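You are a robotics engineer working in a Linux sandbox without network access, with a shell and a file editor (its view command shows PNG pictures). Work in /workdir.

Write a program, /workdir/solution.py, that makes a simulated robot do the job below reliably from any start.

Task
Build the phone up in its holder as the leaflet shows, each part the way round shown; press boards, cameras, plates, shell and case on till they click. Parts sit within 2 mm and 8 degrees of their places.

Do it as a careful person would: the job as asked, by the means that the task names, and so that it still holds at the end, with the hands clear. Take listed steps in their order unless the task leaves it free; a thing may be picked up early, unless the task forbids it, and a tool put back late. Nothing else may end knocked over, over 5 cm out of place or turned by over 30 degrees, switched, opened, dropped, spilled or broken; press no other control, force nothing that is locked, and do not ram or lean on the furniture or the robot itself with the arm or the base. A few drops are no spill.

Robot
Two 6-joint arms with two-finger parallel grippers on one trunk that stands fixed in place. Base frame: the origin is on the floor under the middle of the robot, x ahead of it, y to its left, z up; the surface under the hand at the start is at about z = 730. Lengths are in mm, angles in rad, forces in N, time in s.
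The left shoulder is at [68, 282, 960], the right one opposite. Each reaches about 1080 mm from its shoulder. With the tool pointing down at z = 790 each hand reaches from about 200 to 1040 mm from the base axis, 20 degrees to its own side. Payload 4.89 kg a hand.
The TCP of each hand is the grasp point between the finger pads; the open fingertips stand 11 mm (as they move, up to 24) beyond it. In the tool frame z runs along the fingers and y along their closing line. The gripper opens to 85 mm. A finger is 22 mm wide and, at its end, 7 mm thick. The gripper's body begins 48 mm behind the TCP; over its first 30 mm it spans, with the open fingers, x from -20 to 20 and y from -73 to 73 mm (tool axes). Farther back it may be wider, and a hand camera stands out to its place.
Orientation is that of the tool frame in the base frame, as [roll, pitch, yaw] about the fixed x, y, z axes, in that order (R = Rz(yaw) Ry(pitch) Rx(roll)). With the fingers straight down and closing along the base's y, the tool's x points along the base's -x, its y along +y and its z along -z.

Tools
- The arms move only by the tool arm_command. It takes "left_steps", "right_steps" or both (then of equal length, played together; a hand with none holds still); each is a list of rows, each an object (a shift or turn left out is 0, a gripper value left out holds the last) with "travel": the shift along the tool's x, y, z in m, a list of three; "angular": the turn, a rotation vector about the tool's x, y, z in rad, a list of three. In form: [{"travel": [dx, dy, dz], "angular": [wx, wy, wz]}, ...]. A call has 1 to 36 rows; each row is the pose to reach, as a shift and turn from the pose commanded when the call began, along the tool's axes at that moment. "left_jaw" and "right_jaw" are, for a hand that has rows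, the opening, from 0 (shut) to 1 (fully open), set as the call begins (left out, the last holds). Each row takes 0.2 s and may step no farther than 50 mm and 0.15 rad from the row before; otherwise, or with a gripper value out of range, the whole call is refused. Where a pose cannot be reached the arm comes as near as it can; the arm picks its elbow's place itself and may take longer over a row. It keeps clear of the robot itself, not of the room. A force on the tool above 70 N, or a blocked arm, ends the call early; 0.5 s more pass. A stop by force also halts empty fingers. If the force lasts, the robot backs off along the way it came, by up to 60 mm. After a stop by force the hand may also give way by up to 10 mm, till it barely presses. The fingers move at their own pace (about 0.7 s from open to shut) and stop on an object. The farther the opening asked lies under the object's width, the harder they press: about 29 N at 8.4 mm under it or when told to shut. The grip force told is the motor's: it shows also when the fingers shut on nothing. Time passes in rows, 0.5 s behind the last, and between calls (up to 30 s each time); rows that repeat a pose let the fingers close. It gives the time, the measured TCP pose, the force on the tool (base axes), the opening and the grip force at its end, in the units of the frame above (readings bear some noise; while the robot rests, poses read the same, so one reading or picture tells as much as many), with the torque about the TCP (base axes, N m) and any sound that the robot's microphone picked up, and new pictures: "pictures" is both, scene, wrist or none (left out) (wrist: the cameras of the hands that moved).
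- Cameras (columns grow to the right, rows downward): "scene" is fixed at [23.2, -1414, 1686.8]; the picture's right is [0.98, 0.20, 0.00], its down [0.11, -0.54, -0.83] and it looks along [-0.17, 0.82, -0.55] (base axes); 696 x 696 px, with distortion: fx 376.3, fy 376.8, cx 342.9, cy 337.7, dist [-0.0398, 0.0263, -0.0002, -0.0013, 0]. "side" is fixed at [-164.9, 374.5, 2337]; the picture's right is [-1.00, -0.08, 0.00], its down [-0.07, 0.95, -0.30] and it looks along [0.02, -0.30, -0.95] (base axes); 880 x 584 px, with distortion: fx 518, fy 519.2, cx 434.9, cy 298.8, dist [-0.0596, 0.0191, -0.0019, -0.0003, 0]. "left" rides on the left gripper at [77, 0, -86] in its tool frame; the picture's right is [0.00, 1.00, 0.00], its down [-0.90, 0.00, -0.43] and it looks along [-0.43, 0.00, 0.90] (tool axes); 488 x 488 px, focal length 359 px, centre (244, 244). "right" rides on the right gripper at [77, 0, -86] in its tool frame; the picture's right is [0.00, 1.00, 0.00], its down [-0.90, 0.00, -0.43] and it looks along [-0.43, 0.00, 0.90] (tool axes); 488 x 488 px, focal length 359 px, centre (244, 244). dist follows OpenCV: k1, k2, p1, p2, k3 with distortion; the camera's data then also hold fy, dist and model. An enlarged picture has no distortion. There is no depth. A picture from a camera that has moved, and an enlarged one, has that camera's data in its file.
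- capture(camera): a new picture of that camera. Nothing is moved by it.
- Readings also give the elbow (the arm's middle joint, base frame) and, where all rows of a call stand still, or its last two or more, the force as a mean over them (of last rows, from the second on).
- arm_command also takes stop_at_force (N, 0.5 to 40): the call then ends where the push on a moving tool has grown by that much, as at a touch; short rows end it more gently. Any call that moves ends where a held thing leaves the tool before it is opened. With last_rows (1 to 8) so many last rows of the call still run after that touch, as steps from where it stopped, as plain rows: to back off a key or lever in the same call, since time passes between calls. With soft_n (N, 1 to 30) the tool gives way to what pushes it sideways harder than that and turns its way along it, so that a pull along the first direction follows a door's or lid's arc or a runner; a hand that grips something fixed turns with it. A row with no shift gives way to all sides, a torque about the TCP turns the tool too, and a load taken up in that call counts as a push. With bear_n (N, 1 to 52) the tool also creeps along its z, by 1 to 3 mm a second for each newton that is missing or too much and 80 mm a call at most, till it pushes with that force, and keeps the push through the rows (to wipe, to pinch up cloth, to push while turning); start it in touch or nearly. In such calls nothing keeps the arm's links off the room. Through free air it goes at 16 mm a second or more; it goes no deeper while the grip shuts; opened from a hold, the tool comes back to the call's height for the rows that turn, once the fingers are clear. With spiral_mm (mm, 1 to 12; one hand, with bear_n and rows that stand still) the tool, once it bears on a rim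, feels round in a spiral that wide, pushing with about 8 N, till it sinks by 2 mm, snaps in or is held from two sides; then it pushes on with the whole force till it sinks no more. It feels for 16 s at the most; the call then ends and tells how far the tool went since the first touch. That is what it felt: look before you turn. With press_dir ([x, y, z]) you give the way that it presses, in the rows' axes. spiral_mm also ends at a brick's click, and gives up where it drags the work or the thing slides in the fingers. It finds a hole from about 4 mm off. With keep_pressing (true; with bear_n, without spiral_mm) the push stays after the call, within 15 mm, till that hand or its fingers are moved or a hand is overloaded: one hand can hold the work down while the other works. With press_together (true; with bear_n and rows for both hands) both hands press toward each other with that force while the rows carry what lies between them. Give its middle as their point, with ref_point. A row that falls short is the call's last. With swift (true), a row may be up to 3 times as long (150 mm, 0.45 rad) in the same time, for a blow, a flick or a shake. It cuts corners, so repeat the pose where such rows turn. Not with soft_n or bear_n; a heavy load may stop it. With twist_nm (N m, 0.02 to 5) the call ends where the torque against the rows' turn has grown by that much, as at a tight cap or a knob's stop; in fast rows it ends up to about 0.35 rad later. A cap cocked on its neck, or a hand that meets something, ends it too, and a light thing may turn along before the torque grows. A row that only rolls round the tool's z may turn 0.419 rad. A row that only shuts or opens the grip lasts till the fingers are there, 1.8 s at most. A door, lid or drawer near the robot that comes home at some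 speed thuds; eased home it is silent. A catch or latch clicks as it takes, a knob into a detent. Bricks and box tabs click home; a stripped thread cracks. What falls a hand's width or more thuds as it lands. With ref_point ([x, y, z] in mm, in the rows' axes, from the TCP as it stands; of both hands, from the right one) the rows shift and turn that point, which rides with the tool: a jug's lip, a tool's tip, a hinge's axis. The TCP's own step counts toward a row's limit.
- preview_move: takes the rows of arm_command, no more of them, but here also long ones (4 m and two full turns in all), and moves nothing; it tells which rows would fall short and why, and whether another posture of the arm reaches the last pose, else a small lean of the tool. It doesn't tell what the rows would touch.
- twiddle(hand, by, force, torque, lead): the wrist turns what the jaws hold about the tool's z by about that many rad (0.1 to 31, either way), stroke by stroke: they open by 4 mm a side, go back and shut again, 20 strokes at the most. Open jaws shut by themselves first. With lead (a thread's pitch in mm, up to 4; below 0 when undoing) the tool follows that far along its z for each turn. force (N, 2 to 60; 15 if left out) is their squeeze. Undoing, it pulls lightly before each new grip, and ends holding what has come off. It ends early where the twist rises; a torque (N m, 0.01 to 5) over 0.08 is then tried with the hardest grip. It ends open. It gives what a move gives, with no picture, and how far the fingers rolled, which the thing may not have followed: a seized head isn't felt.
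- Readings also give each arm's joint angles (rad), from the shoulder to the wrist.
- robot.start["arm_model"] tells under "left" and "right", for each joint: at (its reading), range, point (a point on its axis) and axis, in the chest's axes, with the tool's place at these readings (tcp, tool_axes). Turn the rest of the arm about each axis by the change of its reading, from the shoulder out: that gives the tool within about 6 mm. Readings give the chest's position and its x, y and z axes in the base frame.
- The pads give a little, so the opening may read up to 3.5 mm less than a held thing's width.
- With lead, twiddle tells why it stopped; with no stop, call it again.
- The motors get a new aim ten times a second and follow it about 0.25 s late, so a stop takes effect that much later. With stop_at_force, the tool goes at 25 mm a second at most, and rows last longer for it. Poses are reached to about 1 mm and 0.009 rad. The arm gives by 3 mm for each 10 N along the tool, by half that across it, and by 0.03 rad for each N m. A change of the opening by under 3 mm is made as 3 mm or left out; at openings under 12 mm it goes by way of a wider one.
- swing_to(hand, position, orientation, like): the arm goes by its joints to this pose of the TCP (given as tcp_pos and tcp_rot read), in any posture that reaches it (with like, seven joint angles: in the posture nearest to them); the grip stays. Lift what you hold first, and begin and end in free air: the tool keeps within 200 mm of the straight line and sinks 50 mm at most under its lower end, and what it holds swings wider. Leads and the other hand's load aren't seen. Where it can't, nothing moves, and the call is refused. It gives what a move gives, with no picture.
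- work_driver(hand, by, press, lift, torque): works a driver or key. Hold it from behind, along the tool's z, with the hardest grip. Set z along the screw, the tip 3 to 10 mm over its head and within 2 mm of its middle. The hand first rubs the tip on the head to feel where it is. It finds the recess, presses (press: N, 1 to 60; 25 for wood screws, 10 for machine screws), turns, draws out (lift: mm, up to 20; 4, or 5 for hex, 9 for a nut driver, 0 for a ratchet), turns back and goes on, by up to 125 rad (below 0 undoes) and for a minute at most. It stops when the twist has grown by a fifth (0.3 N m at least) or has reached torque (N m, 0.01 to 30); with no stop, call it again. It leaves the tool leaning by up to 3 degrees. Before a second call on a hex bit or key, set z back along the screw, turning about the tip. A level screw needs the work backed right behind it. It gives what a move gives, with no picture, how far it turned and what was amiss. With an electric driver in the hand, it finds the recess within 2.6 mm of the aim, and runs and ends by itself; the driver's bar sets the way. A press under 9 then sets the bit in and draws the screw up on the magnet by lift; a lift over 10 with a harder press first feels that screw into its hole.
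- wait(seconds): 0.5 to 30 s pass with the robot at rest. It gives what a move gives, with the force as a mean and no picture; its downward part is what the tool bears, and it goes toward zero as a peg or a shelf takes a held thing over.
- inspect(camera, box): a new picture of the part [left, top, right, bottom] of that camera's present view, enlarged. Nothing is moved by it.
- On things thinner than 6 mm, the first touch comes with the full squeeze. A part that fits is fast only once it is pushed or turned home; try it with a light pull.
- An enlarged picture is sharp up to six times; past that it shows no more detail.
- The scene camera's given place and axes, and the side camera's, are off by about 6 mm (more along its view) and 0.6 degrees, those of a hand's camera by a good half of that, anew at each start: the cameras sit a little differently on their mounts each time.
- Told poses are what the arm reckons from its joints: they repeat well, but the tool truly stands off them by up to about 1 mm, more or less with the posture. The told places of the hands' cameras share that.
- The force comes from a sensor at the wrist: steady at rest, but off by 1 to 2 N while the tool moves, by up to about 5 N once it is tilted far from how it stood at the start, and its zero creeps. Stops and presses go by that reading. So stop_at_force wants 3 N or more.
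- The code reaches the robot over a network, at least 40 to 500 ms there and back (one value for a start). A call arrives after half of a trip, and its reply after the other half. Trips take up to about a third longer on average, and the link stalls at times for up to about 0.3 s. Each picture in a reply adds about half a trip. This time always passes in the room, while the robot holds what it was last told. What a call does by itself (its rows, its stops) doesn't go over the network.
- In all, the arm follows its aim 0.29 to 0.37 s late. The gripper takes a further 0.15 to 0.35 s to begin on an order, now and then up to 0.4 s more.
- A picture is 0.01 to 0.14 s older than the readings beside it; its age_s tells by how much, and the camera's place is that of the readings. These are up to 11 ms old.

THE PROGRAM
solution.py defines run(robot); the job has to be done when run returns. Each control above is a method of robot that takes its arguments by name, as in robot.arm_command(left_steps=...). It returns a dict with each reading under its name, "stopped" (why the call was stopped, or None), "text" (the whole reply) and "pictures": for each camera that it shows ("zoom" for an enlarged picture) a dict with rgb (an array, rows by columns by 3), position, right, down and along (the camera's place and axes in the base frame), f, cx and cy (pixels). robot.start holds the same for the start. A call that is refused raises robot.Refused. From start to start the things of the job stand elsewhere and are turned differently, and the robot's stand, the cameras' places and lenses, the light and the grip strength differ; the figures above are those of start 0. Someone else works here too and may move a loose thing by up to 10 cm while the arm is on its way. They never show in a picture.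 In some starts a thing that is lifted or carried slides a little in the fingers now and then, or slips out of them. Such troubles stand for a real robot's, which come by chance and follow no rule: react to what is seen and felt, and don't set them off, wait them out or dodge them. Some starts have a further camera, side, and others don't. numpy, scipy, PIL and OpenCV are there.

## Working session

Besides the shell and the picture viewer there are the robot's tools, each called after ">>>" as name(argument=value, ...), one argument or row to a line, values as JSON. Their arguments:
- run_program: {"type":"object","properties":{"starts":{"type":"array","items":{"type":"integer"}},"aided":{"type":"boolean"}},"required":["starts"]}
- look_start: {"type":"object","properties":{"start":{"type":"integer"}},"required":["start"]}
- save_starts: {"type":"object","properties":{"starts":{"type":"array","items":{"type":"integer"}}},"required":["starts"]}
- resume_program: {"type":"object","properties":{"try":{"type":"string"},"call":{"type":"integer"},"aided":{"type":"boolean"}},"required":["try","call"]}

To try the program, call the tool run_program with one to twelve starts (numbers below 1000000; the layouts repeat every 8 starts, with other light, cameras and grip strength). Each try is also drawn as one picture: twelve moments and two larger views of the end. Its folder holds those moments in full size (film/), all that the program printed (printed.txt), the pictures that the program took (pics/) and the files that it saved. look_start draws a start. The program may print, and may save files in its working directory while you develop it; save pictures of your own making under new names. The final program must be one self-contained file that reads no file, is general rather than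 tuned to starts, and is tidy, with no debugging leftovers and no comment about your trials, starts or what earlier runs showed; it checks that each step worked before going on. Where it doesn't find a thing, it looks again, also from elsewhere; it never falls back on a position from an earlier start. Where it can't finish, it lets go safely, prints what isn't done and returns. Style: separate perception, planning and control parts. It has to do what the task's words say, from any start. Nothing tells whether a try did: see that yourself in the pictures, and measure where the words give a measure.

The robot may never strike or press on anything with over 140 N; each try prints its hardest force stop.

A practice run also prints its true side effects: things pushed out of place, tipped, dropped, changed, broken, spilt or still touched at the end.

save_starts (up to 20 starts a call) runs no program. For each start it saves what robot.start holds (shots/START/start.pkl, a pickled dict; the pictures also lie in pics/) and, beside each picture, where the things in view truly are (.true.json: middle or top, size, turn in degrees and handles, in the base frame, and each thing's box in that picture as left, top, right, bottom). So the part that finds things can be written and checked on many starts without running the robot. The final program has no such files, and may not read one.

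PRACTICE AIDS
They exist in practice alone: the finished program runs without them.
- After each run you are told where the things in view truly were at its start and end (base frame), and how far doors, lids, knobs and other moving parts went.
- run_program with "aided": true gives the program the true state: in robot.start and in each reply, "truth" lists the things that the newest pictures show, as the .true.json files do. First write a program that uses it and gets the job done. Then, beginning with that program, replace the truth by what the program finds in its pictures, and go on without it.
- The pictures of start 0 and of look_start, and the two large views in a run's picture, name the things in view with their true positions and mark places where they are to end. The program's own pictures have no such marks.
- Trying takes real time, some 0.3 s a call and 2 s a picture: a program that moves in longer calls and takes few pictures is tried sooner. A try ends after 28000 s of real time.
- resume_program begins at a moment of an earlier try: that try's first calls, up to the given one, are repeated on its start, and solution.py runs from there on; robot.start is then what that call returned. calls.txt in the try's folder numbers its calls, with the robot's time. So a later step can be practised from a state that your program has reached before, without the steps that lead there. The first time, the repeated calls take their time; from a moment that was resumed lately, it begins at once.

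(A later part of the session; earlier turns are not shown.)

View /workdir/pics/a.png

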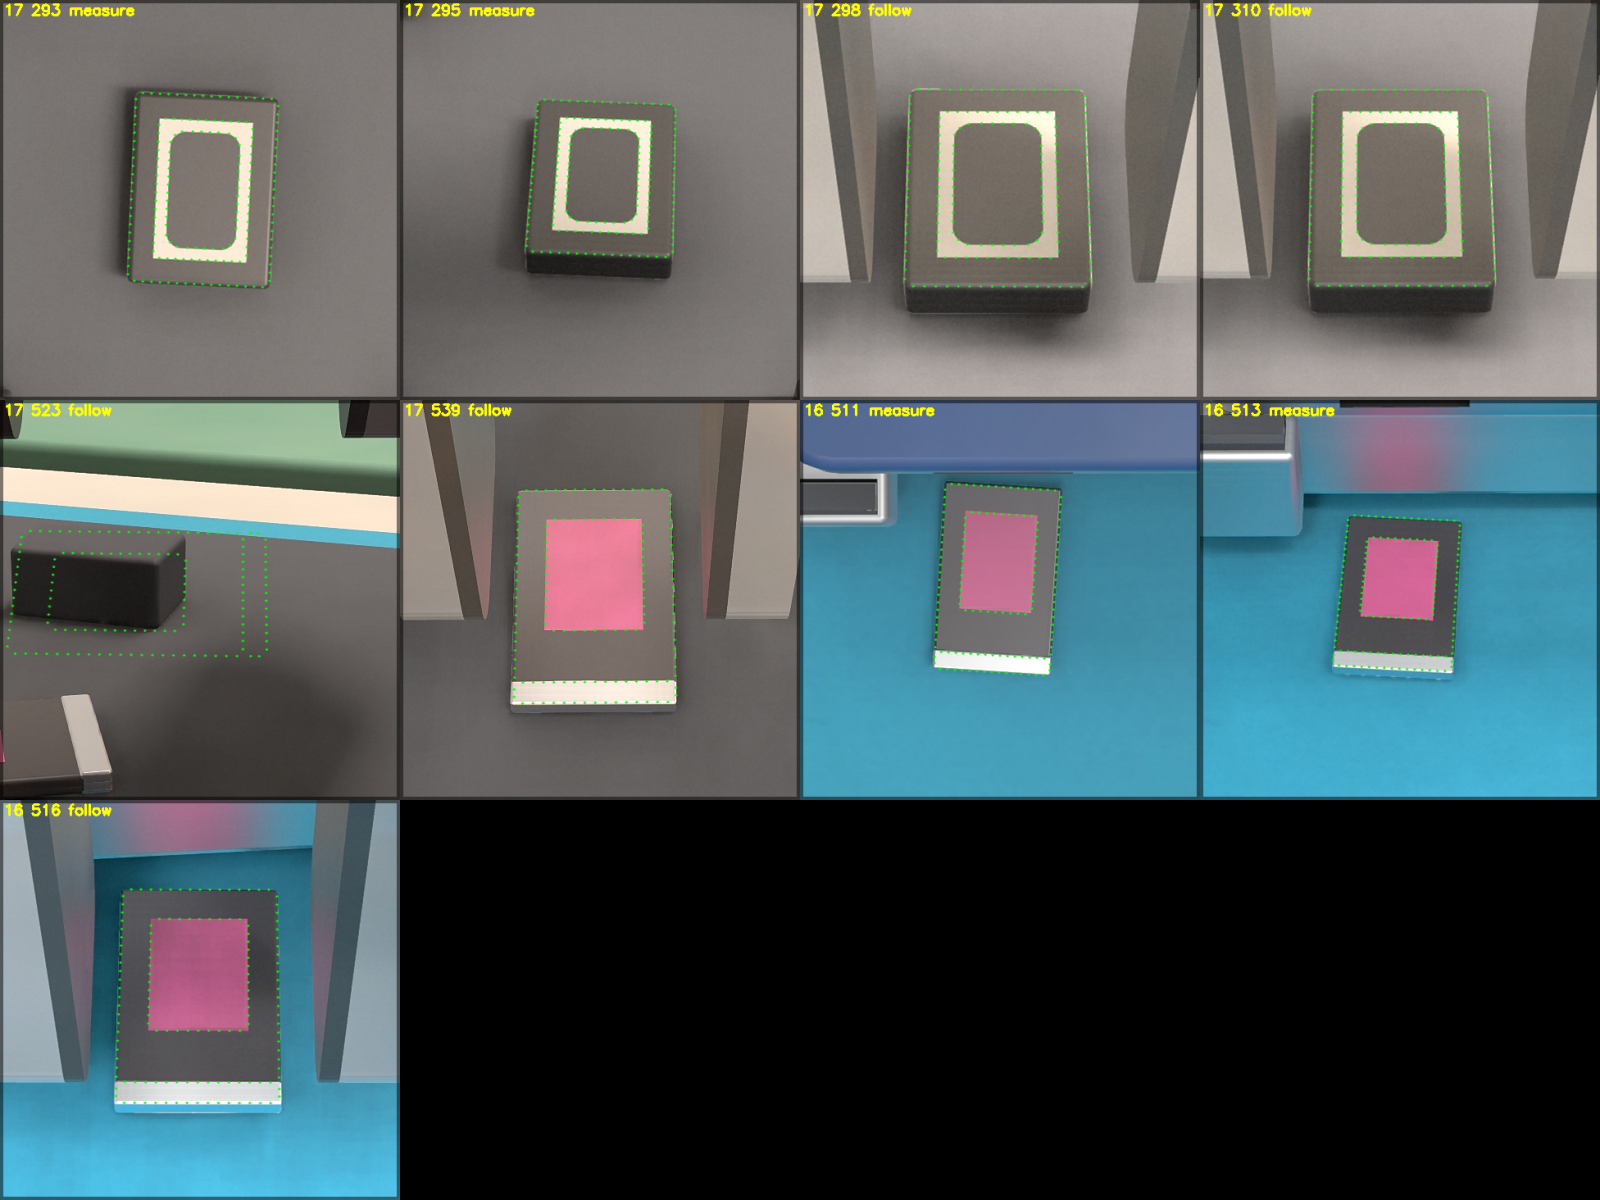

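```bash
cd /workdir && wc -l dev/src/* dev/*.py && cat dev/src/00_geometry.py dev/src/10_models.py
```

```text
    88 dev/src/00_geometry.py
   141 dev/src/10_models.py
   419 dev/src/20_perception.py
   160 dev/src/25_finding.py
   282 dev/src/30_planning.py
   148 dev/src/40_control.py
   319 dev/src/50_job.py
    17 dev/b0.py
    54 dev/b1.py
    32 dev/b2.py
    64 dev/base.py
    12 dev/build.py
    16 dev/e1.py
    28 dev/e2.py
    27 dev/e3.py
    23 dev/e4.py
    88 dev/hooks.py
    49 dev/lib.py
    18 dev/mont.py
     7 dev/pics.py
    15 dev/pm.py
    11 dev/show.py
     7 dev/sub.py
    10 dev/t_cal.py
    69 dev/t_dims.py
    15 dev/t_fit.py
    32 dev/t_hand.py
     9 dev/t_meas.py
    27 dev/t_mot.py
    26 dev/t_plan.py
    14 dev/t_search.py
    22 dev/t_tray.py
    14 dev/t_v.py
    56 dev/vis.py
    34 dev/x1.py
    14 dev/x2.py
    22 dev/x3.py
    27 dev/x4.py
  2416 total
"""Builds the phone up in its holder, in the order of the leaflet.

Parts of this file: geometry, models (what the things look like and where they belong),
perception (finding things in the hand cameras' pictures), planning (grasps that clear the
surroundings), control (arm moves) and the job. Lengths are in mm, angles in rad, forces in N.
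"""
import copy
from collections import namedtuple
from dataclasses import dataclass

import cv2
import numpy as np
from scipy.ndimage import gaussian_filter1d
from scipy.optimize import least_squares
from scipy.spatial.transform import Rotation

# ======================================================================================
# Geometry
# ======================================================================================

rad = np.radians
inv = np.linalg.inv
norm = np.linalg.norm
EX, EY, EZ = np.eye(3)


def pose(position=(0, 0, 0), rotation=None):
    T = np.eye(4)
    T[:3, 3] = position
    if rotation is not None:
        T[:3, :3] = rotation
    return T


def shift(x=0.0, y=0.0, z=0.0):
    return pose((x, y, z))


def turn(axis, angle):
    return pose(rotation=cv2.Rodrigues(np.asarray(axis, float) * angle)[0])


def twist(x):
    """The pose of a six-vector: shift, then rotation vector."""
    return pose(x[:3], cv2.Rodrigues(np.array(x[3:6], float))[0])


def untwist(T):
    return np.r_[T[:3, 3], Rotation.from_matrix(T[:3, :3]).as_rotvec()]


def apply(T, points):
    return np.asarray(points, float) @ T[:3, :3].T + T[:3, 3]


def unit(v):
    return v / np.maximum(norm(v, axis=-1, keepdims=True), 1e-12)


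def placed(T, position):
    """T's orientation at another position."""
    return pose(position, T[:3, :3])


def heading(T):
    return np.arctan2(T[1, 0], T[0, 0])


def tilt(T):
    return np.arccos(np.clip(T[2, 2], -1, 1))


def angle_between(A, B):
    return np.arccos(np.clip((np.trace(A[:3, :3].T @ B[:3, :3]) - 1) / 2, -1, 1))


def levelled(T):
    """T turned the least way so that the axis nearest to the vertical is vertical."""
    k = np.argmax(np.abs(T[2, :3]))
    up = T[:3, k] * np.sign(T[2, k])
    return placed(turn(unit(np.cross(up, EZ)), np.arccos(min(1.0, up[2]))) @ T, T[:3, 3])


def box_corners(low, high):
    return np.array([[x, y, z] for x in (low[0], high[0]) for y in (low[1], high[1])
                     for z in (low[2], high[2])], float)


# ======================================================================================
# Models
# ======================================================================================
# A thing's frame has its origin under its middle. For a phone part the right way round it is
# parallel to the chassis's frame: y towards the camera end, x away from the SIM slot, z up.

Prism = namedtuple('Prism', 'x y sx sy z0 z1 colour corner fillet traced', defaults=(0.0, 0.0, True))
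Prism.__doc__ = 'An upright prism on a rounded rectangle; with z0 == z1, a mark on a face.'

BLACK, DARK, GREY, SILVER, WHITE = (48, 48, 48), (66, 66, 67), (125, 125, 125), (165, 160, 150), (200, 196, 186)
GREEN, BLUE, NAVY, RED = (42, 88, 58), (44, 70, 118), (64, 84, 128), (162, 52, 46)
ORANGE, COPPER, GOLD, YELLOW, PINK = (200, 116, 37), (180, 115, 50), (200, 157, 55), (195, 143, 32), (208, 88, 140)


def mark(x, y, sx, sy, z, colour, corner=0.0):
    return Prism(x, y, sx, sy, z, z, colour, corner)


def disc(x, y, diameter, z0, z1, colour):
    return Prism(x, y, diameter, diameter, z0, z1, colour, diameter / 2)


def block(x, y, sx, sy, z0, z1, colour, inset=0.0):
    """A box whose sides lie in the shade, so that only the outline of its top shows well."""
    shaded = tuple(0.6 * c for c in colour)
    return [Prism(x, y, sx, sy, z0, z1, shaded, traced=False), mark(x, y, sx - inset, sy - inset, z1, colour)]


LOOKS = {
    'main board': [
        *block(0, 0, 34.2, 26.2, 0, 1.0, GREEN),
        *block(10.04, 4.53, 10.1, 11.1, 1.0, 2.2, BLACK),
        *block(10.29, -7.55, 10.5, 7.05, 1.0, 2.7, ORANGE),
        *block(-6.83, 0, 17.2, 22.9, 1.0, 2.7, SILVER)],
    'large camera': [
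        Prism(0, 0, 13.5, 13.5, 0, 5.9, BLACK, fillet=0.4),
        disc(0, 0, 10.8, 5.9, 6.3, DARK),
        disc(0, 0, 8.75, 6.4, 6.4, (60, 60, 62)),
        disc(0, 0, 6.05, 6.9, 6.9, BLACK)],
    'small camera': [
        Prism(0, 0, 10.1, 10.1, 0, 5.6, GOLD, fillet=0.4),
        disc(0, 0, 7.55, 5.6, 6.0, BLACK)],
    'earpiece': [
        Prism(0, 0, 15.2, 7.2, 0, 5.35, RED, fillet=0.9),
        mark(0, 0, 11.27, 4.04, 5.35, DARK)],
    'vibration motor': [
        Prism(0, 0, 13.5, 7.1, 0, 5.45, SILVER, fillet=0.8),
        mark(0, 0, 9.4, 4.9, 5.5, WHITE)],
    'charging board': [
        *block(0, 0, 22.1, 18.8, 0, 1.0, BLUE),
        *block(0, 6.05, 18.1, 4.04, 1.0, 3.0, BLACK),
        *block(0, -5.36, 8.8, 7.5, 1.0, 4.3, SILVER, 0.8)],
    'loudspeaker': [
        *block(0, 0, 24.8, 18.8, 0, 5.4, BLACK, 0.4),
        mark(0, 0, 18.1, 12.1, 5.7, SILVER),
        mark(0, 0, 15.06, 9.03, 5.7, DARK, 2)],
    'battery': [
        Prism(0, 0, 50.55, 62.65, 0, 6, SILVER, fillet=1.0),
        mark(0, 24.96, 46, 8, 6, ORANGE)],
    'board shield': block(0, 0, 34.1, 26.1, 0, 1.0, SILVER) + [
        disc(5.515 * i, 5.02 * j, 1.95, 1.0, 1.0, BLACK) for i in (-2, -1, 0, 1, 2) for j in (-1.5, -0.5, 0.5, 1.5)],
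    'antenna plate': block(0, 0, 49, 18.8, 0, 1.0, WHITE) + [
        mark(s * x, s * y, sx, sy, 1.0, COPPER) for s in (1, -1)
        for x, y, sx, sy in ((21.1, 0, 1.4, 12), (16.55, -6, 9.1, 1.4), (12, -1.5, 1.4, 9), (8, 3, 8, 1.4))],
    'rear shell': [
        Prism(0, 0, 57.2, 128.4, 0, 5.6, NAVY, 8, 0.8),
        mark(18.48, 47.65, 14.9, 29.84, 5.6, BLACK, 6)],
    'SIM carrier': [
        *block(0, 0, 22.9, 14.3, 0, 1.8, DARK),
        mark(-10.4, 0, 2.1, 14.3, 1.8, SILVER),
        mark(2.04, 0, 12.14, 8.95, 1.8, PINK)],
    'bumper case': [
        Prism(0, 0, 61, 132.2, 0, 10.6, YELLOW, 10, 0.8),
        mark(18.3, 47.1, 16, 30.5, 10.6, BLACK)],
    'chassis': [
        Prism(0, 0, 57.2, 128.4, 3.0, 3.0, GREY, 8, traced=False),
        mark(18.66, 54.29, 2.4, 7.0, 2.9, GOLD),
        mark(18.66, 40.35, 2.2, 6.0, 2.9, GOLD),
        mark(18.66, 29.61, 6.0, 2.0, 2.9, GOLD),
        mark(0.0, 57.61, 8.0, 2.0, 2.9, GOLD),
        mark(-14.04, 20.07, 10.0, 4.0, 2.9, GOLD),
        mark(12.04, -50.88, 7.0, 3.0, 2.9, GOLD),
        mark(-13.04, -50.88, 12.0, 3.0, 2.9, GOLD),
        mark(0.0, -11.04, 40.0, 50.0, 3.0, BLACK, 2),
        Prism(-7.1, 38.94, 34.8, 26.8, 5.5, 5.5, DARK, traced=False),
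        mark(4.0, 38.94, 3.15, 14.15, 5.5, GOLD)],
    'chassis from afar': [
        mark(0, 0, 57.2, 128.4, 5, GREY, 8),
        mark(0.0, -11.04, 40.0, 50.0, 3.0, BLACK, 2),
        mark(-7.1, 38.94, 36, 28, 5.5, DARK)],
    'tray': [mark(0, 0, 265, 165, 0, DARK)],
}


@dataclass(frozen=True)
class Part:
    name: str
    side: str           # the arm that handles it, and the tray that it comes on
    stand: tuple        # its pedestal, in the tray's frame
    seat: tuple         # its place, in the chassis's frame
    height: float       # of its highest point
    guide: float        # how far the walls around that place rise above it
    ways: int           # how many headings look the same
    thumb: tuple        # where the shut fingers press on it: x and y from its middle, and their pitch
    clicks: bool
    tumbles: bool = False   # stout enough to rest on a side


PARTS = [
    Part('main board', 'left', (-2.5, -2.5), (-7.1, 38.94, 5.45), 2.7, 4.2, 1, (0, 0, 0), True),
    Part('large camera', 'left', (-92.5, -2.5), (18.66, 54.29, 3), 6.95, 3.0, 4, (5, 1, 0), True, True),
    Part('small camera', 'left', (-2.5, -57.5), (18.66, 40.35, 3), 6.65, 3.0, 4, (5, -2.5, 0), True, True),
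    Part('vibration motor', 'left', (-92.5, -57.5), (18.66, 29.6, 3), 5.45, 3.0, 2, (5, -4, 0), False, True),
    Part('earpiece', 'left', (87.5, 57.5), (0, 57.6, 3), 5.35, 3.0, 2, (-4, 4, 0), False, True),
    Part('charging board', 'left', (87.5, -57.5), (-13.04, -50.88, 3), 4.35, 4.4, 1, (0, -1, -25), True),
    Part('loudspeaker', 'left', (-92.5, 57.5), (12.04, -50.88, 3), 5.35, 3.0, 2, (-4, 0, 0), False),
    Part('battery', 'right', (97.5, 32.5), (0, -7.7, 3), 6.0, 3.0, 1, (0, 0, 0), False),
    Part('board shield', 'left', (87.5, -2.5), (-7.1, 38.94, 9.1), 1.0, 1.0, 2, (0, 0, 0), True),
    Part('antenna plate', 'left', (-2.5, 57.5), (0, -50.88, 9.1), 1.0, 1.0, 2, (0, 0, 0), True),
    Part('rear shell', 'right', (-92.5, -2.5), (0, 0, 6.0), 5.6, 1.0, 1, (0, 0, 0), True),
    Part('SIM carrier', 'right', (97.5, -52.5), (-17.1, 38.94, 2.55), 1.8, 0.0, 1, (0, 0, 0), False),
    Part('bumper case', 'right', (2.5, -2.5), (0, 0, 2.0), 10.6, 1.0, 1, (0, 0, 0), True),
]

SIM = PARTS[-2]

# Heights in the chassis's frame.
MAT, TRAY, PEDESTAL, FLOOR, RIBS, SAFE = -20.0, -17.0, -10.0, 3.0, 6.2, 26.0
PEDESTAL_SHARE = 0.75

WIDEST, PAD_HALF_WIDTH, PAD_THICKNESS = 85.0, 11.0, 7.0
WALL, SLOT_ENTRY = -28.6, 14.7    # the wall with the SIM slot; how far the carrier sticks out when it is let go

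# What stands in the fingers' way at the holder: x from, to, y from, to, top.
CHASSIS_BLOCKS = [(-28.6, 28.6, -64.3, 64.3, 7.4), (-24, 24, -90, 90, 0)] + [
    (*x, *y, 10.1) for x in ((-25.5, -20), (6, 11.3)) for y in ((24.5, 30), (47, 53.5))] + [
    (*sorted((s * x0, s * x1)), *y, top) for s in (1, -1) for x0, x1, y, top in (
        (24.7, 25.8, (-56, -46), 10.1), (15, 22, (-41.4, -40.3), 10.1), (15, 22, (-61.5, -60.4), 10.1),
        (15, 34, (50, 70), 2.1), (15, 34, (-70, -50), 2.1))]
```

```bash
cd /workdir && cat dev/src/20_perception.py
```

```text
# ======================================================================================
# Perception
# ======================================================================================

def rounded_rectangle(sx, sy, radius):
    if radius <= 0:
        return np.array([[sx, sy], [-sx, sy], [-sx, -sy], [sx, -sy]]) / 2
    arcs = [np.array([a * (sx / 2 - radius), b * (sy / 2 - radius)])
            + radius * np.array([np.cos(t), np.sin(t)])
            for k, (a, b) in enumerate(((1, 1), (-1, 1), (-1, -1), (1, -1)))
            for t in (k + np.linspace(0, 1, 6)) * np.pi / 2]
    return np.array(arcs)


def prism_hull(p):
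    rings = []
    for a in (0.0, np.pi / 4, np.pi / 2) if p.fillet else (0.0,):
        inset, rise = p.fillet * (1 - np.cos(a)), p.fillet * (1 - np.sin(a))
        ring = rounded_rectangle(p.sx - 2 * inset, p.sy - 2 * inset, max(p.corner, p.fillet) - inset) + (p.x, p.y)
        rings += [np.c_[ring, np.full(len(ring), z)] for z in (p.z0 + rise, p.z1 - rise)]
    return np.vstack(rings)


def prism_edges(p, spacing):
    """Points on a prism's edges: place, direction, both faces' normals, outward direction, radius."""
    corner = max(p.corner - p.fillet, 0.0)
    hx, hy = p.sx / 2 - p.fillet - corner, p.sy / 2 - p.fillet - corner
    z0, z1 = p.z0 + p.fillet, p.z1 - p.fillet
    centre, rim, rows = np.array([p.x, p.y, 0.0]), [], []

    def spread(length, least):
        count = max(least, round(length / spacing))
        return (np.arange(count) + 0.5) / count

    for k in range(4):
        n = turn(EZ, k * np.pi / 2)[:3, 0]
        t = np.cross(EZ, n)
        depth, half = (hx, hy) if k % 2 == 0 else (hy, hx)
        pivot = centre + depth * n + half * t
        if half > 0.9:
            rim += [(centre + (depth + corner) * n + (2 * u - 1) * (half - 0.3) * t, n) for u in spread(2 * half, 2)]
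        if corner > 0:
            for a in spread(corner * np.pi / 2, 1) * np.pi / 2:
                m = np.cos(a) * n + np.sin(a) * t
                rim.append((pivot + corner * m, m))
        elif z1 - z0 > 2.5:
            rows += [(pivot + (z0 + u * (z1 - z0)) * EZ, EZ, n, t, n + t) for u in spread(z1 - z0, 2)]
    for point, n in rim:
        t = np.cross(EZ, n)
        if p.z0 == p.z1:
            rows.append((point + p.z1 * EZ, t, EZ, -EZ, n))
        else:
            rows += [(point + z1 * EZ, t, EZ, n, n + EZ), (point + z0 * EZ, t, -EZ, n, n - EZ)]
    return np.array(rows).reshape(-1, 5, 3)


class Shape:
    """A thing's looks: which edges and colours a camera sees of it."""

    def __init__(self, prisms):
        self.prisms = prisms
        self.hulls = [prism_hull(p) for p in prisms]
        points = np.vstack(self.hulls)
        self.low, self.high = points.min(0), points.max(0)
        self.size, self.middle = self.high - self.low, (self.low + self.high) / 2
        self.radius = norm(self.size) / 2
        self.corners = box_corners(self.low, self.high)
        spacing = np.clip(self.radius / 14, 0.9, 2.5)
        found = [(k, prism_edges(p, spacing)) for k, p in enumerate(prisms) if p.traced]
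        self.edges = np.concatenate([rows for _, rows in found])
        self.owner = np.concatenate([np.full(len(rows), k + 1) for k, rows in found])
        self.fillet = np.array([0.0] + [p.fillet for p in prisms])[self.owner]
        self.tints = tint(np.array([(0, 0, 0)] + [p.colour for p in prisms], np.float32))

    def paint(self, view, T):
        """A label image of the thing in that view: each pixel's prism, counted from 1."""
        eye = apply(inv(T), view.eye)
        labels = np.zeros(view.rgb.shape[:2], np.uint8)
        order = range(len(self.prisms))
        if eye[2] < self.prisms[0].z1:
            order = [k for k in reversed(order) if self.prisms[k].z1 > self.prisms[k].z0]
        for k in order:
            hull = cv2.convexHull(np.round(view.project(apply(T, self.hulls[k])) * 16).astype(np.int32))
            cv2.fillConvexPoly(labels, hull, k + 1, shift=4)
        return labels

    def outline(self, view, T, labels=None):
        """The visible edge points and their outward directions (own frame), and their indices."""
        place, along, first, second, out = self.edges.transpose(1, 0, 2)
        sight = unit(place - apply(inv(T), view.eye))
        across = unit(np.cross(along, sight))
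        across *= np.sign((across * out).sum(1))[:, None]
        points = place + self.fillet[:, None] * across
        keep = (((first * sight).sum(1) < 0) != ((second * sight).sum(1) < 0)) & (np.abs((along * sight).sum(1)) < 0.9)
        labels = self.paint(view, T) if labels is None else labels
        pixels = view.project(apply(T, points))
        step = 2 * unit(view.project(apply(T, points + 0.1 * across)) - pixels)
        behind = pick_pixels(labels, pixels + step)
        keep &= pick_pixels(labels, pixels - step) == self.owner
        keep &= (behind != self.owner) & np.any(self.tints[behind] != self.tints[self.owner], axis=1)
        keep &= pick_pixels(view.clear, pixels) > 0
        keep &= (first[:, 2] > 0.5) | (apply(T, points)[:, 2] > view.rim)
        return points[keep], along[keep], np.flatnonzero(keep)


def pick_pixels(image, pixels):
    """The image's values at these pixels; 0 outside."""
    u, v = np.round(pixels).astype(int).T
    inside = (u >= 0) & (v >= 0) & (u < image.shape[1]) & (v < image.shape[0])
    return image[v * inside, u * inside] * inside


OPPONENT = np.array([[1, 1, 1], [4, -4, 0], [2.4, 2.4, -4.8]], np.float32)
DARK_FLOOR = 45
VIEW_SLACK = 0.3


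def tint(rgb):
    """Colour as log brightness and two hues that hardly depend on the light."""
    channels = rgb @ OPPONENT.T
    total = channels[..., :1] + DARK_FLOOR
    return np.concatenate([np.log(total), channels[..., 1:] / total], -1)


def told_pose(picture):
    u, _, v = np.linalg.svd(np.array([picture['right'], picture['down'], picture['along']], float).T)
    return pose(picture['position'], u @ v)


class View:
    """A hand camera's picture, with the camera's nominal pose and how it sits off that."""

    def __init__(self, picture, nominal, mount):
        self.rgb, self.nominal = np.asarray(picture['rgb']), nominal
        self.f = float(picture['f'])
        self.centre = np.array([picture['cx'], picture['cy']], float) - 0.5
        self.tint = tint(self.rgb.astype(np.float32))
        self.channels = self.rgb.astype(np.float32) @ OPPONENT.T
        self.clear = np.zeros(self.rgb.shape[:2], np.uint8)
        self.clear[4:-4, 4:-4] = 1
        self.rim = -np.inf      # under this height, walls hide a thing's sides
        self.fields = {}
        spots = np.mgrid[20:len(self.rgb) - 20:24, 20:len(self.rgb) - 20:24].reshape(2, -1).T
        self.grain = np.median(edge_profiles(self, spots, np.tile([1.0, 0.0], (len(spots), 1)), 2)[1])
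        self.remount(mount)

    def remount(self, mount):
        self.pose = self.nominal @ mount
        self.eye, self.inverse = self.pose[:3, 3], inv(self.pose)

    def project(self, points):
        q = apply(self.inverse, points)
        return q[..., :2] / np.maximum(q[..., 2:], 1.0) * self.f + self.centre

    def ray(self, pixel):
        return unit(self.pose[:3, :3] @ np.r_[(pixel - self.centre) / self.f, 1.0])

    def ground(self, pixel, z):
        ray = self.ray(np.asarray(pixel, float))
        return self.eye + ray * (z - self.eye[2]) / ray[2]

    def scale(self, point):
        """Pixels per mm at that point."""
        return self.f / max(apply(self.inverse, point)[2], 1.0)

    def hide(self, points):
        """Leaves out what lies behind the convex body with these corners."""
        cv2.fillConvexPoly(self.clear, cv2.convexHull(np.round(self.project(points)).astype(np.int32)), 0)

    def unhidden(self):
        twin = copy.copy(self)
        twin.clear = np.pad(np.ones_like(self.clear[4:-4, 4:-4]), 4)
        return twin

    def field(self, step):
        """Edge direction (as a doubled angle) and tint on a grid of that many pixels."""
        if step not in self.fields:
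            smooth = cv2.GaussianBlur(self.tint, (0, 0), max(0.8, 0.4 * step))
            gx, gy = (cv2.Sobel(smooth, cv2.CV_32F, *d, scale=max(2, step) / 8) for d in ((1, 0), (0, 1)))
            double = np.dstack([(gx * gx - gy * gy).sum(2), (2 * gx * gy).sum(2)])
            double /= (gx * gx + gy * gy).sum(2)[..., None] + 0.07 ** 2
            double = cv2.GaussianBlur(double, (0, 0), 0.5 * step)
            self.fields[step] = np.ascontiguousarray(np.dstack([double, smooth])[::step, ::step].transpose(2, 0, 1))
        return self.fields[step]


def tint_agreement(seen, expected):
    """1 where the tints (first axis) are alike, falling to 0."""
    gap = ((seen[0] - expected[0]) / 0.9) ** 2 + ((seen[1] - expected[1]) ** 2 + (seen[2] - expected[2]) ** 2) / 0.55 ** 2
    return np.exp(-gap)


def face_samples(shape, view, labels, count=48):
    """Pixels inside the thing's faces, with the tint to expect and a weight that favours small faces."""
    x, y, w, h = cv2.boundingRect(labels)
    patch = cv2.copyMakeBorder(labels[y:y + h, x:x + w], 1, 1, 1, 1, cv2.BORDER_CONSTANT) if w else labels[:1, :1] * 0
    square = np.ones((3, 3), np.uint8)
    v, u = np.nonzero((patch > 0) & (cv2.erode(patch, square) == cv2.dilate(patch, square)))
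    pixels, tints = np.c_[u + x - 1, v + y - 1], shape.tints[patch[v, u]]
    visible = pick_pixels(view.clear, pixels) > 0
    pixels, tints = pixels[visible], tints[visible]
    if len(pixels) < 4:
        return np.zeros((0, 2)), np.zeros((0, 3))
    _, group, sizes = np.unique(tints[:, 0], return_inverse=True, return_counts=True)
    order = np.argsort(group, kind='stable')
    weight = np.cumsum(sizes[group[order]] ** -0.5)
    chosen = order[np.searchsorted(weight, (np.arange(count) + 0.5) / count * weight[-1])]
    return pixels[chosen], tints[chosen]


def match_map(shape, view, T, reach, step):
    """How well the thing, posed so, matches the picture at each shift of up to reach grid steps."""
    labels = shape.paint(view, T)
    points, along, _ = shape.outline(view, T, labels)
    inner, tints = face_samples(shape, view, labels)
    if len(points) < 8 or not len(inner):
        return np.zeros((2 * reach + 1,) * 2)
    few = slice(None, None, len(points) // 90 + 1)
    pixels = view.project(apply(T, points[few]))
    tx, ty = unit(view.project(apply(T, points[few] + 0.1 * along[few])) - pixels).T
    key = (step, reach)
    if key not in view.fields:
        padded = np.pad(view.field(step), ((0, 0), (reach, reach + 1), (reach, reach + 1)))
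        view.fields[key] = np.lib.stride_tricks.sliding_window_view(padded, (2 * reach + 1,) * 2, axis=(1, 2))
    windows = view.fields[key]
    u, v = np.round(pixels / step).astype(int).T
    edges = np.tensordot(np.array([ty * ty - tx * tx, -2 * tx * ty], np.float32), windows[:2, v, u], 2) / len(u)
    u, v = np.round(inner / step).astype(int).T
    return edges + tint_agreement(windows[2:, v, u], tints.T[..., None, None]).mean(0)


def best_shift(shape, view, T, reach_mm, cell_mm):
    """The best match near T: its score and the pixel where the thing's middle then lies."""
    middle = apply(T, shape.middle)
    scale = view.scale(middle)
    step = max(1, round(cell_mm * scale))
    reach = int(np.ceil(reach_mm * scale / step))
    scores = match_map(shape, view, T, reach, step)
    v, u = np.unravel_index(scores.argmax(), scores.shape)
    return scores[v, u], view.project(middle) + (np.array([u, v]) - reach) * step


def edge_profiles(view, pixels, normals, reach):
    """Edge strength across each model edge, at steps of half a pixel."""
    offsets = np.arange(-reach - 3, reach + 3.01, 0.5)
    along = np.c_[normals[:, 1], -normals[:, 0]]
    profile = 0
    for side in (-2.0, -0.7, 0.7, 2.0):
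        at = ((pixels + side * along)[:, None] + offsets[:, None] * normals[:, None]).astype(np.float32)
        profile = profile + cv2.remap(view.channels, at[..., 0], at[..., 1], cv2.INTER_LINEAR,
                                      borderMode=cv2.BORDER_REPLICATE) / 4
    slope = norm(2 * gaussian_filter1d(profile, 2.0, axis=1, order=1) * (1, 0.7, 0.7), axis=2)
    slope /= profile[..., 0].mean(1, keepdims=True) + DARK_FLOOR
    return offsets[5:-5], slope[:, 5:-5]


def trace(shape, view, T, reach):
    """Matches the model's edge points to the picture's edges within reach pixels.

    Gives the points (own frame), the pixels found, the edges' normals and a weight from 0 to 1.
    """
    points, along, _ = shape.outline(view, T)
    if not len(points):
        return points, np.zeros((0, 2)), np.zeros((0, 2)), np.zeros(0)
    pixels = view.project(apply(T, points))
    tangent = unit(view.project(apply(T, points + 0.1 * along)) - pixels)
    normals = np.c_[-tangent[:, 1], tangent[:, 0]]
    offsets, slope = edge_profiles(view, pixels, normals, np.ceil(reach))
    left, mid, right = slope[:, :-2], slope[:, 1:-1], slope[:, 2:]
    strength = mid ** 3 / (mid ** 3 + (0.012 + 2.5 * view.grain) ** 3) * ((mid >= left) & (mid > right))
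    best = (strength * mid ** 0.4 * np.exp(-(offsets[1:-1] / reach) ** 2)).argmax(1)
    at = np.arange(len(best)), best
    bend = np.minimum(left[at] - 2 * mid[at] + right[at], -1e-9)
    offset = offsets[1:-1][best] + np.clip(0.25 * (left[at] - right[at]) / bend, -0.5, 0.5)
    return points, pixels + offset[:, None] * normals, normals, strength[at]


class Sighting(namedtuple('Sighting', 'pose edges markings colour')):
    """A fitted pose, and how far the pictures bear out all its edges, those on its top, and its colours."""

    def score(self):
        return self.edges + 0.5 * self.colour

    def merit(self):
        """The score for choosing between lies: a bare side matches more easily than the marked top."""
        return self.colour * (self.edges + min(self.markings, 0.6) * (tilt(self.pose) < rad(50)))


def refine(shape, views, T, reaches=(8, 5, 3, 2), prior=None):
    """Moves T till the model's edges lie on the pictures' edges.

    Each view may be off by a little, as the arm's readings are. The prior is a pose and a
    6 x 6 weight matrix for deviations from it, in the thing's frame.
    """
    count = len(views)
    slack = np.zeros((count, 3))
    for reach in reaches:
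        traced = [trace(shape, view, shift(*d) @ T, reach) for view, d in zip(views, slack)]
        for _ in range(3):
            H = np.diag([0.5] * 3 + [0.5 * shape.radius ** 2] * 3 + [VIEW_SLACK ** -2] * 3 * count)
            g = np.r_[np.zeros(6), -slack.ravel() / VIEW_SLACK ** 2]
            for k, (view, (points, found, normals, weight)) in enumerate(zip(views, traced)):
                own = shift(*slack[k]) @ T
                q = apply(view.inverse @ own, points)
                miss = ((found - view.project(apply(own, points))) * normals).sum(1)
                pull = np.c_[normals, -(normals * q[:, :2]).sum(1) / q[:, 2]] * view.f / q[:, 2:] @ view.inverse[:3, :3]
                J = np.zeros((len(points), len(g)))
                J[:, :3], J[:, 6 + 3 * k:9 + 3 * k] = pull @ T[:3, :3], pull * (count > 1)
                J[:, 3:6] = np.cross(points, J[:, :3])
                w = 0.3 * weight / (1 + (miss / (0.35 * reach)) ** 2)
                H, g = H + (J.T * w) @ J, g + J.T @ (w * miss)
            if prior is not None:
                H[:6, :6] += prior[1]
                g[:6] += prior[1] @ untwist(inv(T) @ prior[0])
            step = np.linalg.solve(H, g)
            T, slack = T @ twist(step), slack + step[6:].reshape(-1, 3)
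    return Sighting(T, *support(shape, views, [shift(*d) @ T for d in slack]))


def support(shape, views, poses):
    """From 0 to 1: the share of all edges and of the markings' edges that show, and how alike the colours are."""
    edges, marked, tints, kinds = [], [], [], []
    for view, T in zip(views, poses):
        labels = shape.paint(view, T)
        points, found, _, weight = trace(shape, view, T, 2)
        edges.append(weight * np.exp(-(norm(found - view.project(apply(T, points)), axis=1) / 1.5) ** 2))
        marked.append(shape.owner[shape.outline(view, T, labels)[2]] > 1)
        pixels, expected = face_samples(shape, view, labels, 120)
        u, v = pixels.astype(int).T
        tints.append(tint_agreement(view.tint[v, u].T, expected.T))
        kinds.append(expected[:, 0])
    edges, marked, tints, kinds = (np.concatenate(values) for values in (edges, marked, tints, kinds))
    colour = np.prod([tints[kinds == kind].mean() ** (kinds == kind).mean() for kind in np.unique(kinds)]) if len(kinds) else 0.0
    return edges.sum() / max(len(edges), 12), edges[marked].sum() / max(marked.sum(), 12), colour


def meeting_point(views, pixels):
    """The point nearest to the rays through these pixels, and by how much they miss it."""
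    across = [np.eye(3) - np.outer(r, r) for r in (v.ray(p) for v, p in zip(views, pixels))]
    point = np.linalg.solve(sum(across), sum(A @ v.eye for A, v in zip(across, views)))
    return point, max(norm(A @ (point - v.eye)) for A, v in zip(across, views))


def centred(shape, T, point):
    """T shifted so that the thing's middle lies at that point."""
    return placed(T, point - T[:3, :3] @ shape.middle)


def best_matches(shape, view, guesses, reach_mm, cell_mm):
    """Each guess shifted across the view to where it matches best: scores and poses, the best first."""
    matches = []
    for T in guesses:
        score, pixel = best_shift(shape, view, T, reach_mm, cell_mm)
        distance = norm(apply(T, shape.middle) - view.eye)
        matches.append((score, centred(shape, T, view.eye + distance * view.ray(pixel))))
    return sorted(matches, key=lambda match: -match[0])


def leanings(shape, T, turns, tilts):
    """T turned about the vertical and leant to eight sides, about the thing's middle."""
    leans = [np.eye(4)] + [turn((np.cos(a), np.sin(a), 0), t) for t in tilts for a in np.arange(8) * np.pi / 4]
    middle = apply(T, shape.middle)
    return [centred(shape, turn(EZ, heading_of(T) + a) @ lean @ turn(EZ, -heading_of(T)) @ T, middle)
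            for a in turns for lean in leans]


def heading_of(T):
    """The heading of the first of the thing's axes that lies about level."""
    k = 0 if abs(T[2, 0]) < 0.8 else 1
    return np.arctan2(T[1, k], T[0, k])


def stereo_fit(shape, views, guesses, reach_mm=9, keep=5):
    """The pose that fits two or more close views best, starting from these guesses."""
    cell = np.clip(shape.radius / 35, 0.35, 1.0)
    matches = []
    for T in guesses:
        scores, pixels = zip(*(best_shift(shape, view, T, reach_mm, cell) for view in views))
        point, miss = meeting_point(views, pixels)
        matches.append((np.mean(scores) - 0.1 * max(miss - cell, 0), centred(shape, T, point)))
    matches.sort(key=lambda match: -match[0])
    return max((refine(shape, views, T, (10, 7, 5, 3, 2)) for _, T in matches[:keep]), key=Sighting.score)


SHAPES = {name: Shape(prisms) for name, prisms in LOOKS.items()}


def calibrate(views, chassis):
    """How the camera sits on its mount, and the chassis's pose, from views of the empty chassis."""
    shape, fits = SHAPES['chassis'], []
    middle = apply(chassis, shape.middle)
    for view in views:
        guesses = [shift(*(deeper * unit(middle - view.eye))) @ chassis for deeper in range(-24, 25, 4)]
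        fits.append(refine(shape, [view], best_matches(shape, view, guesses, 14, 0.6)[0][1], (4, 3, 2)))
    mount = np.zeros(6)
    for _ in range(2):
        traced = [trace(shape, view, fit.pose, 2) for view, fit in zip(views, fits)]

        def misses(x):
            rows = [mount_weight * x[:6], [300 * x[9], 300 * x[10]]]
            for k, (view, (points, found, normals, weight)) in enumerate(zip(views, traced)):
                wobble = x[12 + 6 * k:18 + 6 * k]
                view.remount(twist(x[:6]) @ twist(wobble))
                miss = ((view.project(apply(chassis @ twist(x[6:12]), points)) - found) * normals).sum(1)
                rows += [miss * weight, wobble_weight * wobble]
            return np.concatenate(rows)

        mount_weight, wobble_weight = np.array([0.15, 0.15, 0.05, 80, 80, 80]), np.repeat([3, 1200], 3)
        size = np.tile(np.repeat([1, 0.01], 3), 2 + len(views))
        x = least_squares(misses, np.r_[mount, np.zeros(6 + 6 * len(views))], x_scale=size, loss='soft_l1').x
        misses(x)
        mount, chassis = x[:6], levelled(chassis @ twist(x[6:12]))
        fits = [refine(shape, [view], chassis, (3, 2)) for view in views]
    quality = min(fit.edges for fit in fits)
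    for view in views:
        view.remount(twist(mount))
    return twist(mount), chassis, quality
```

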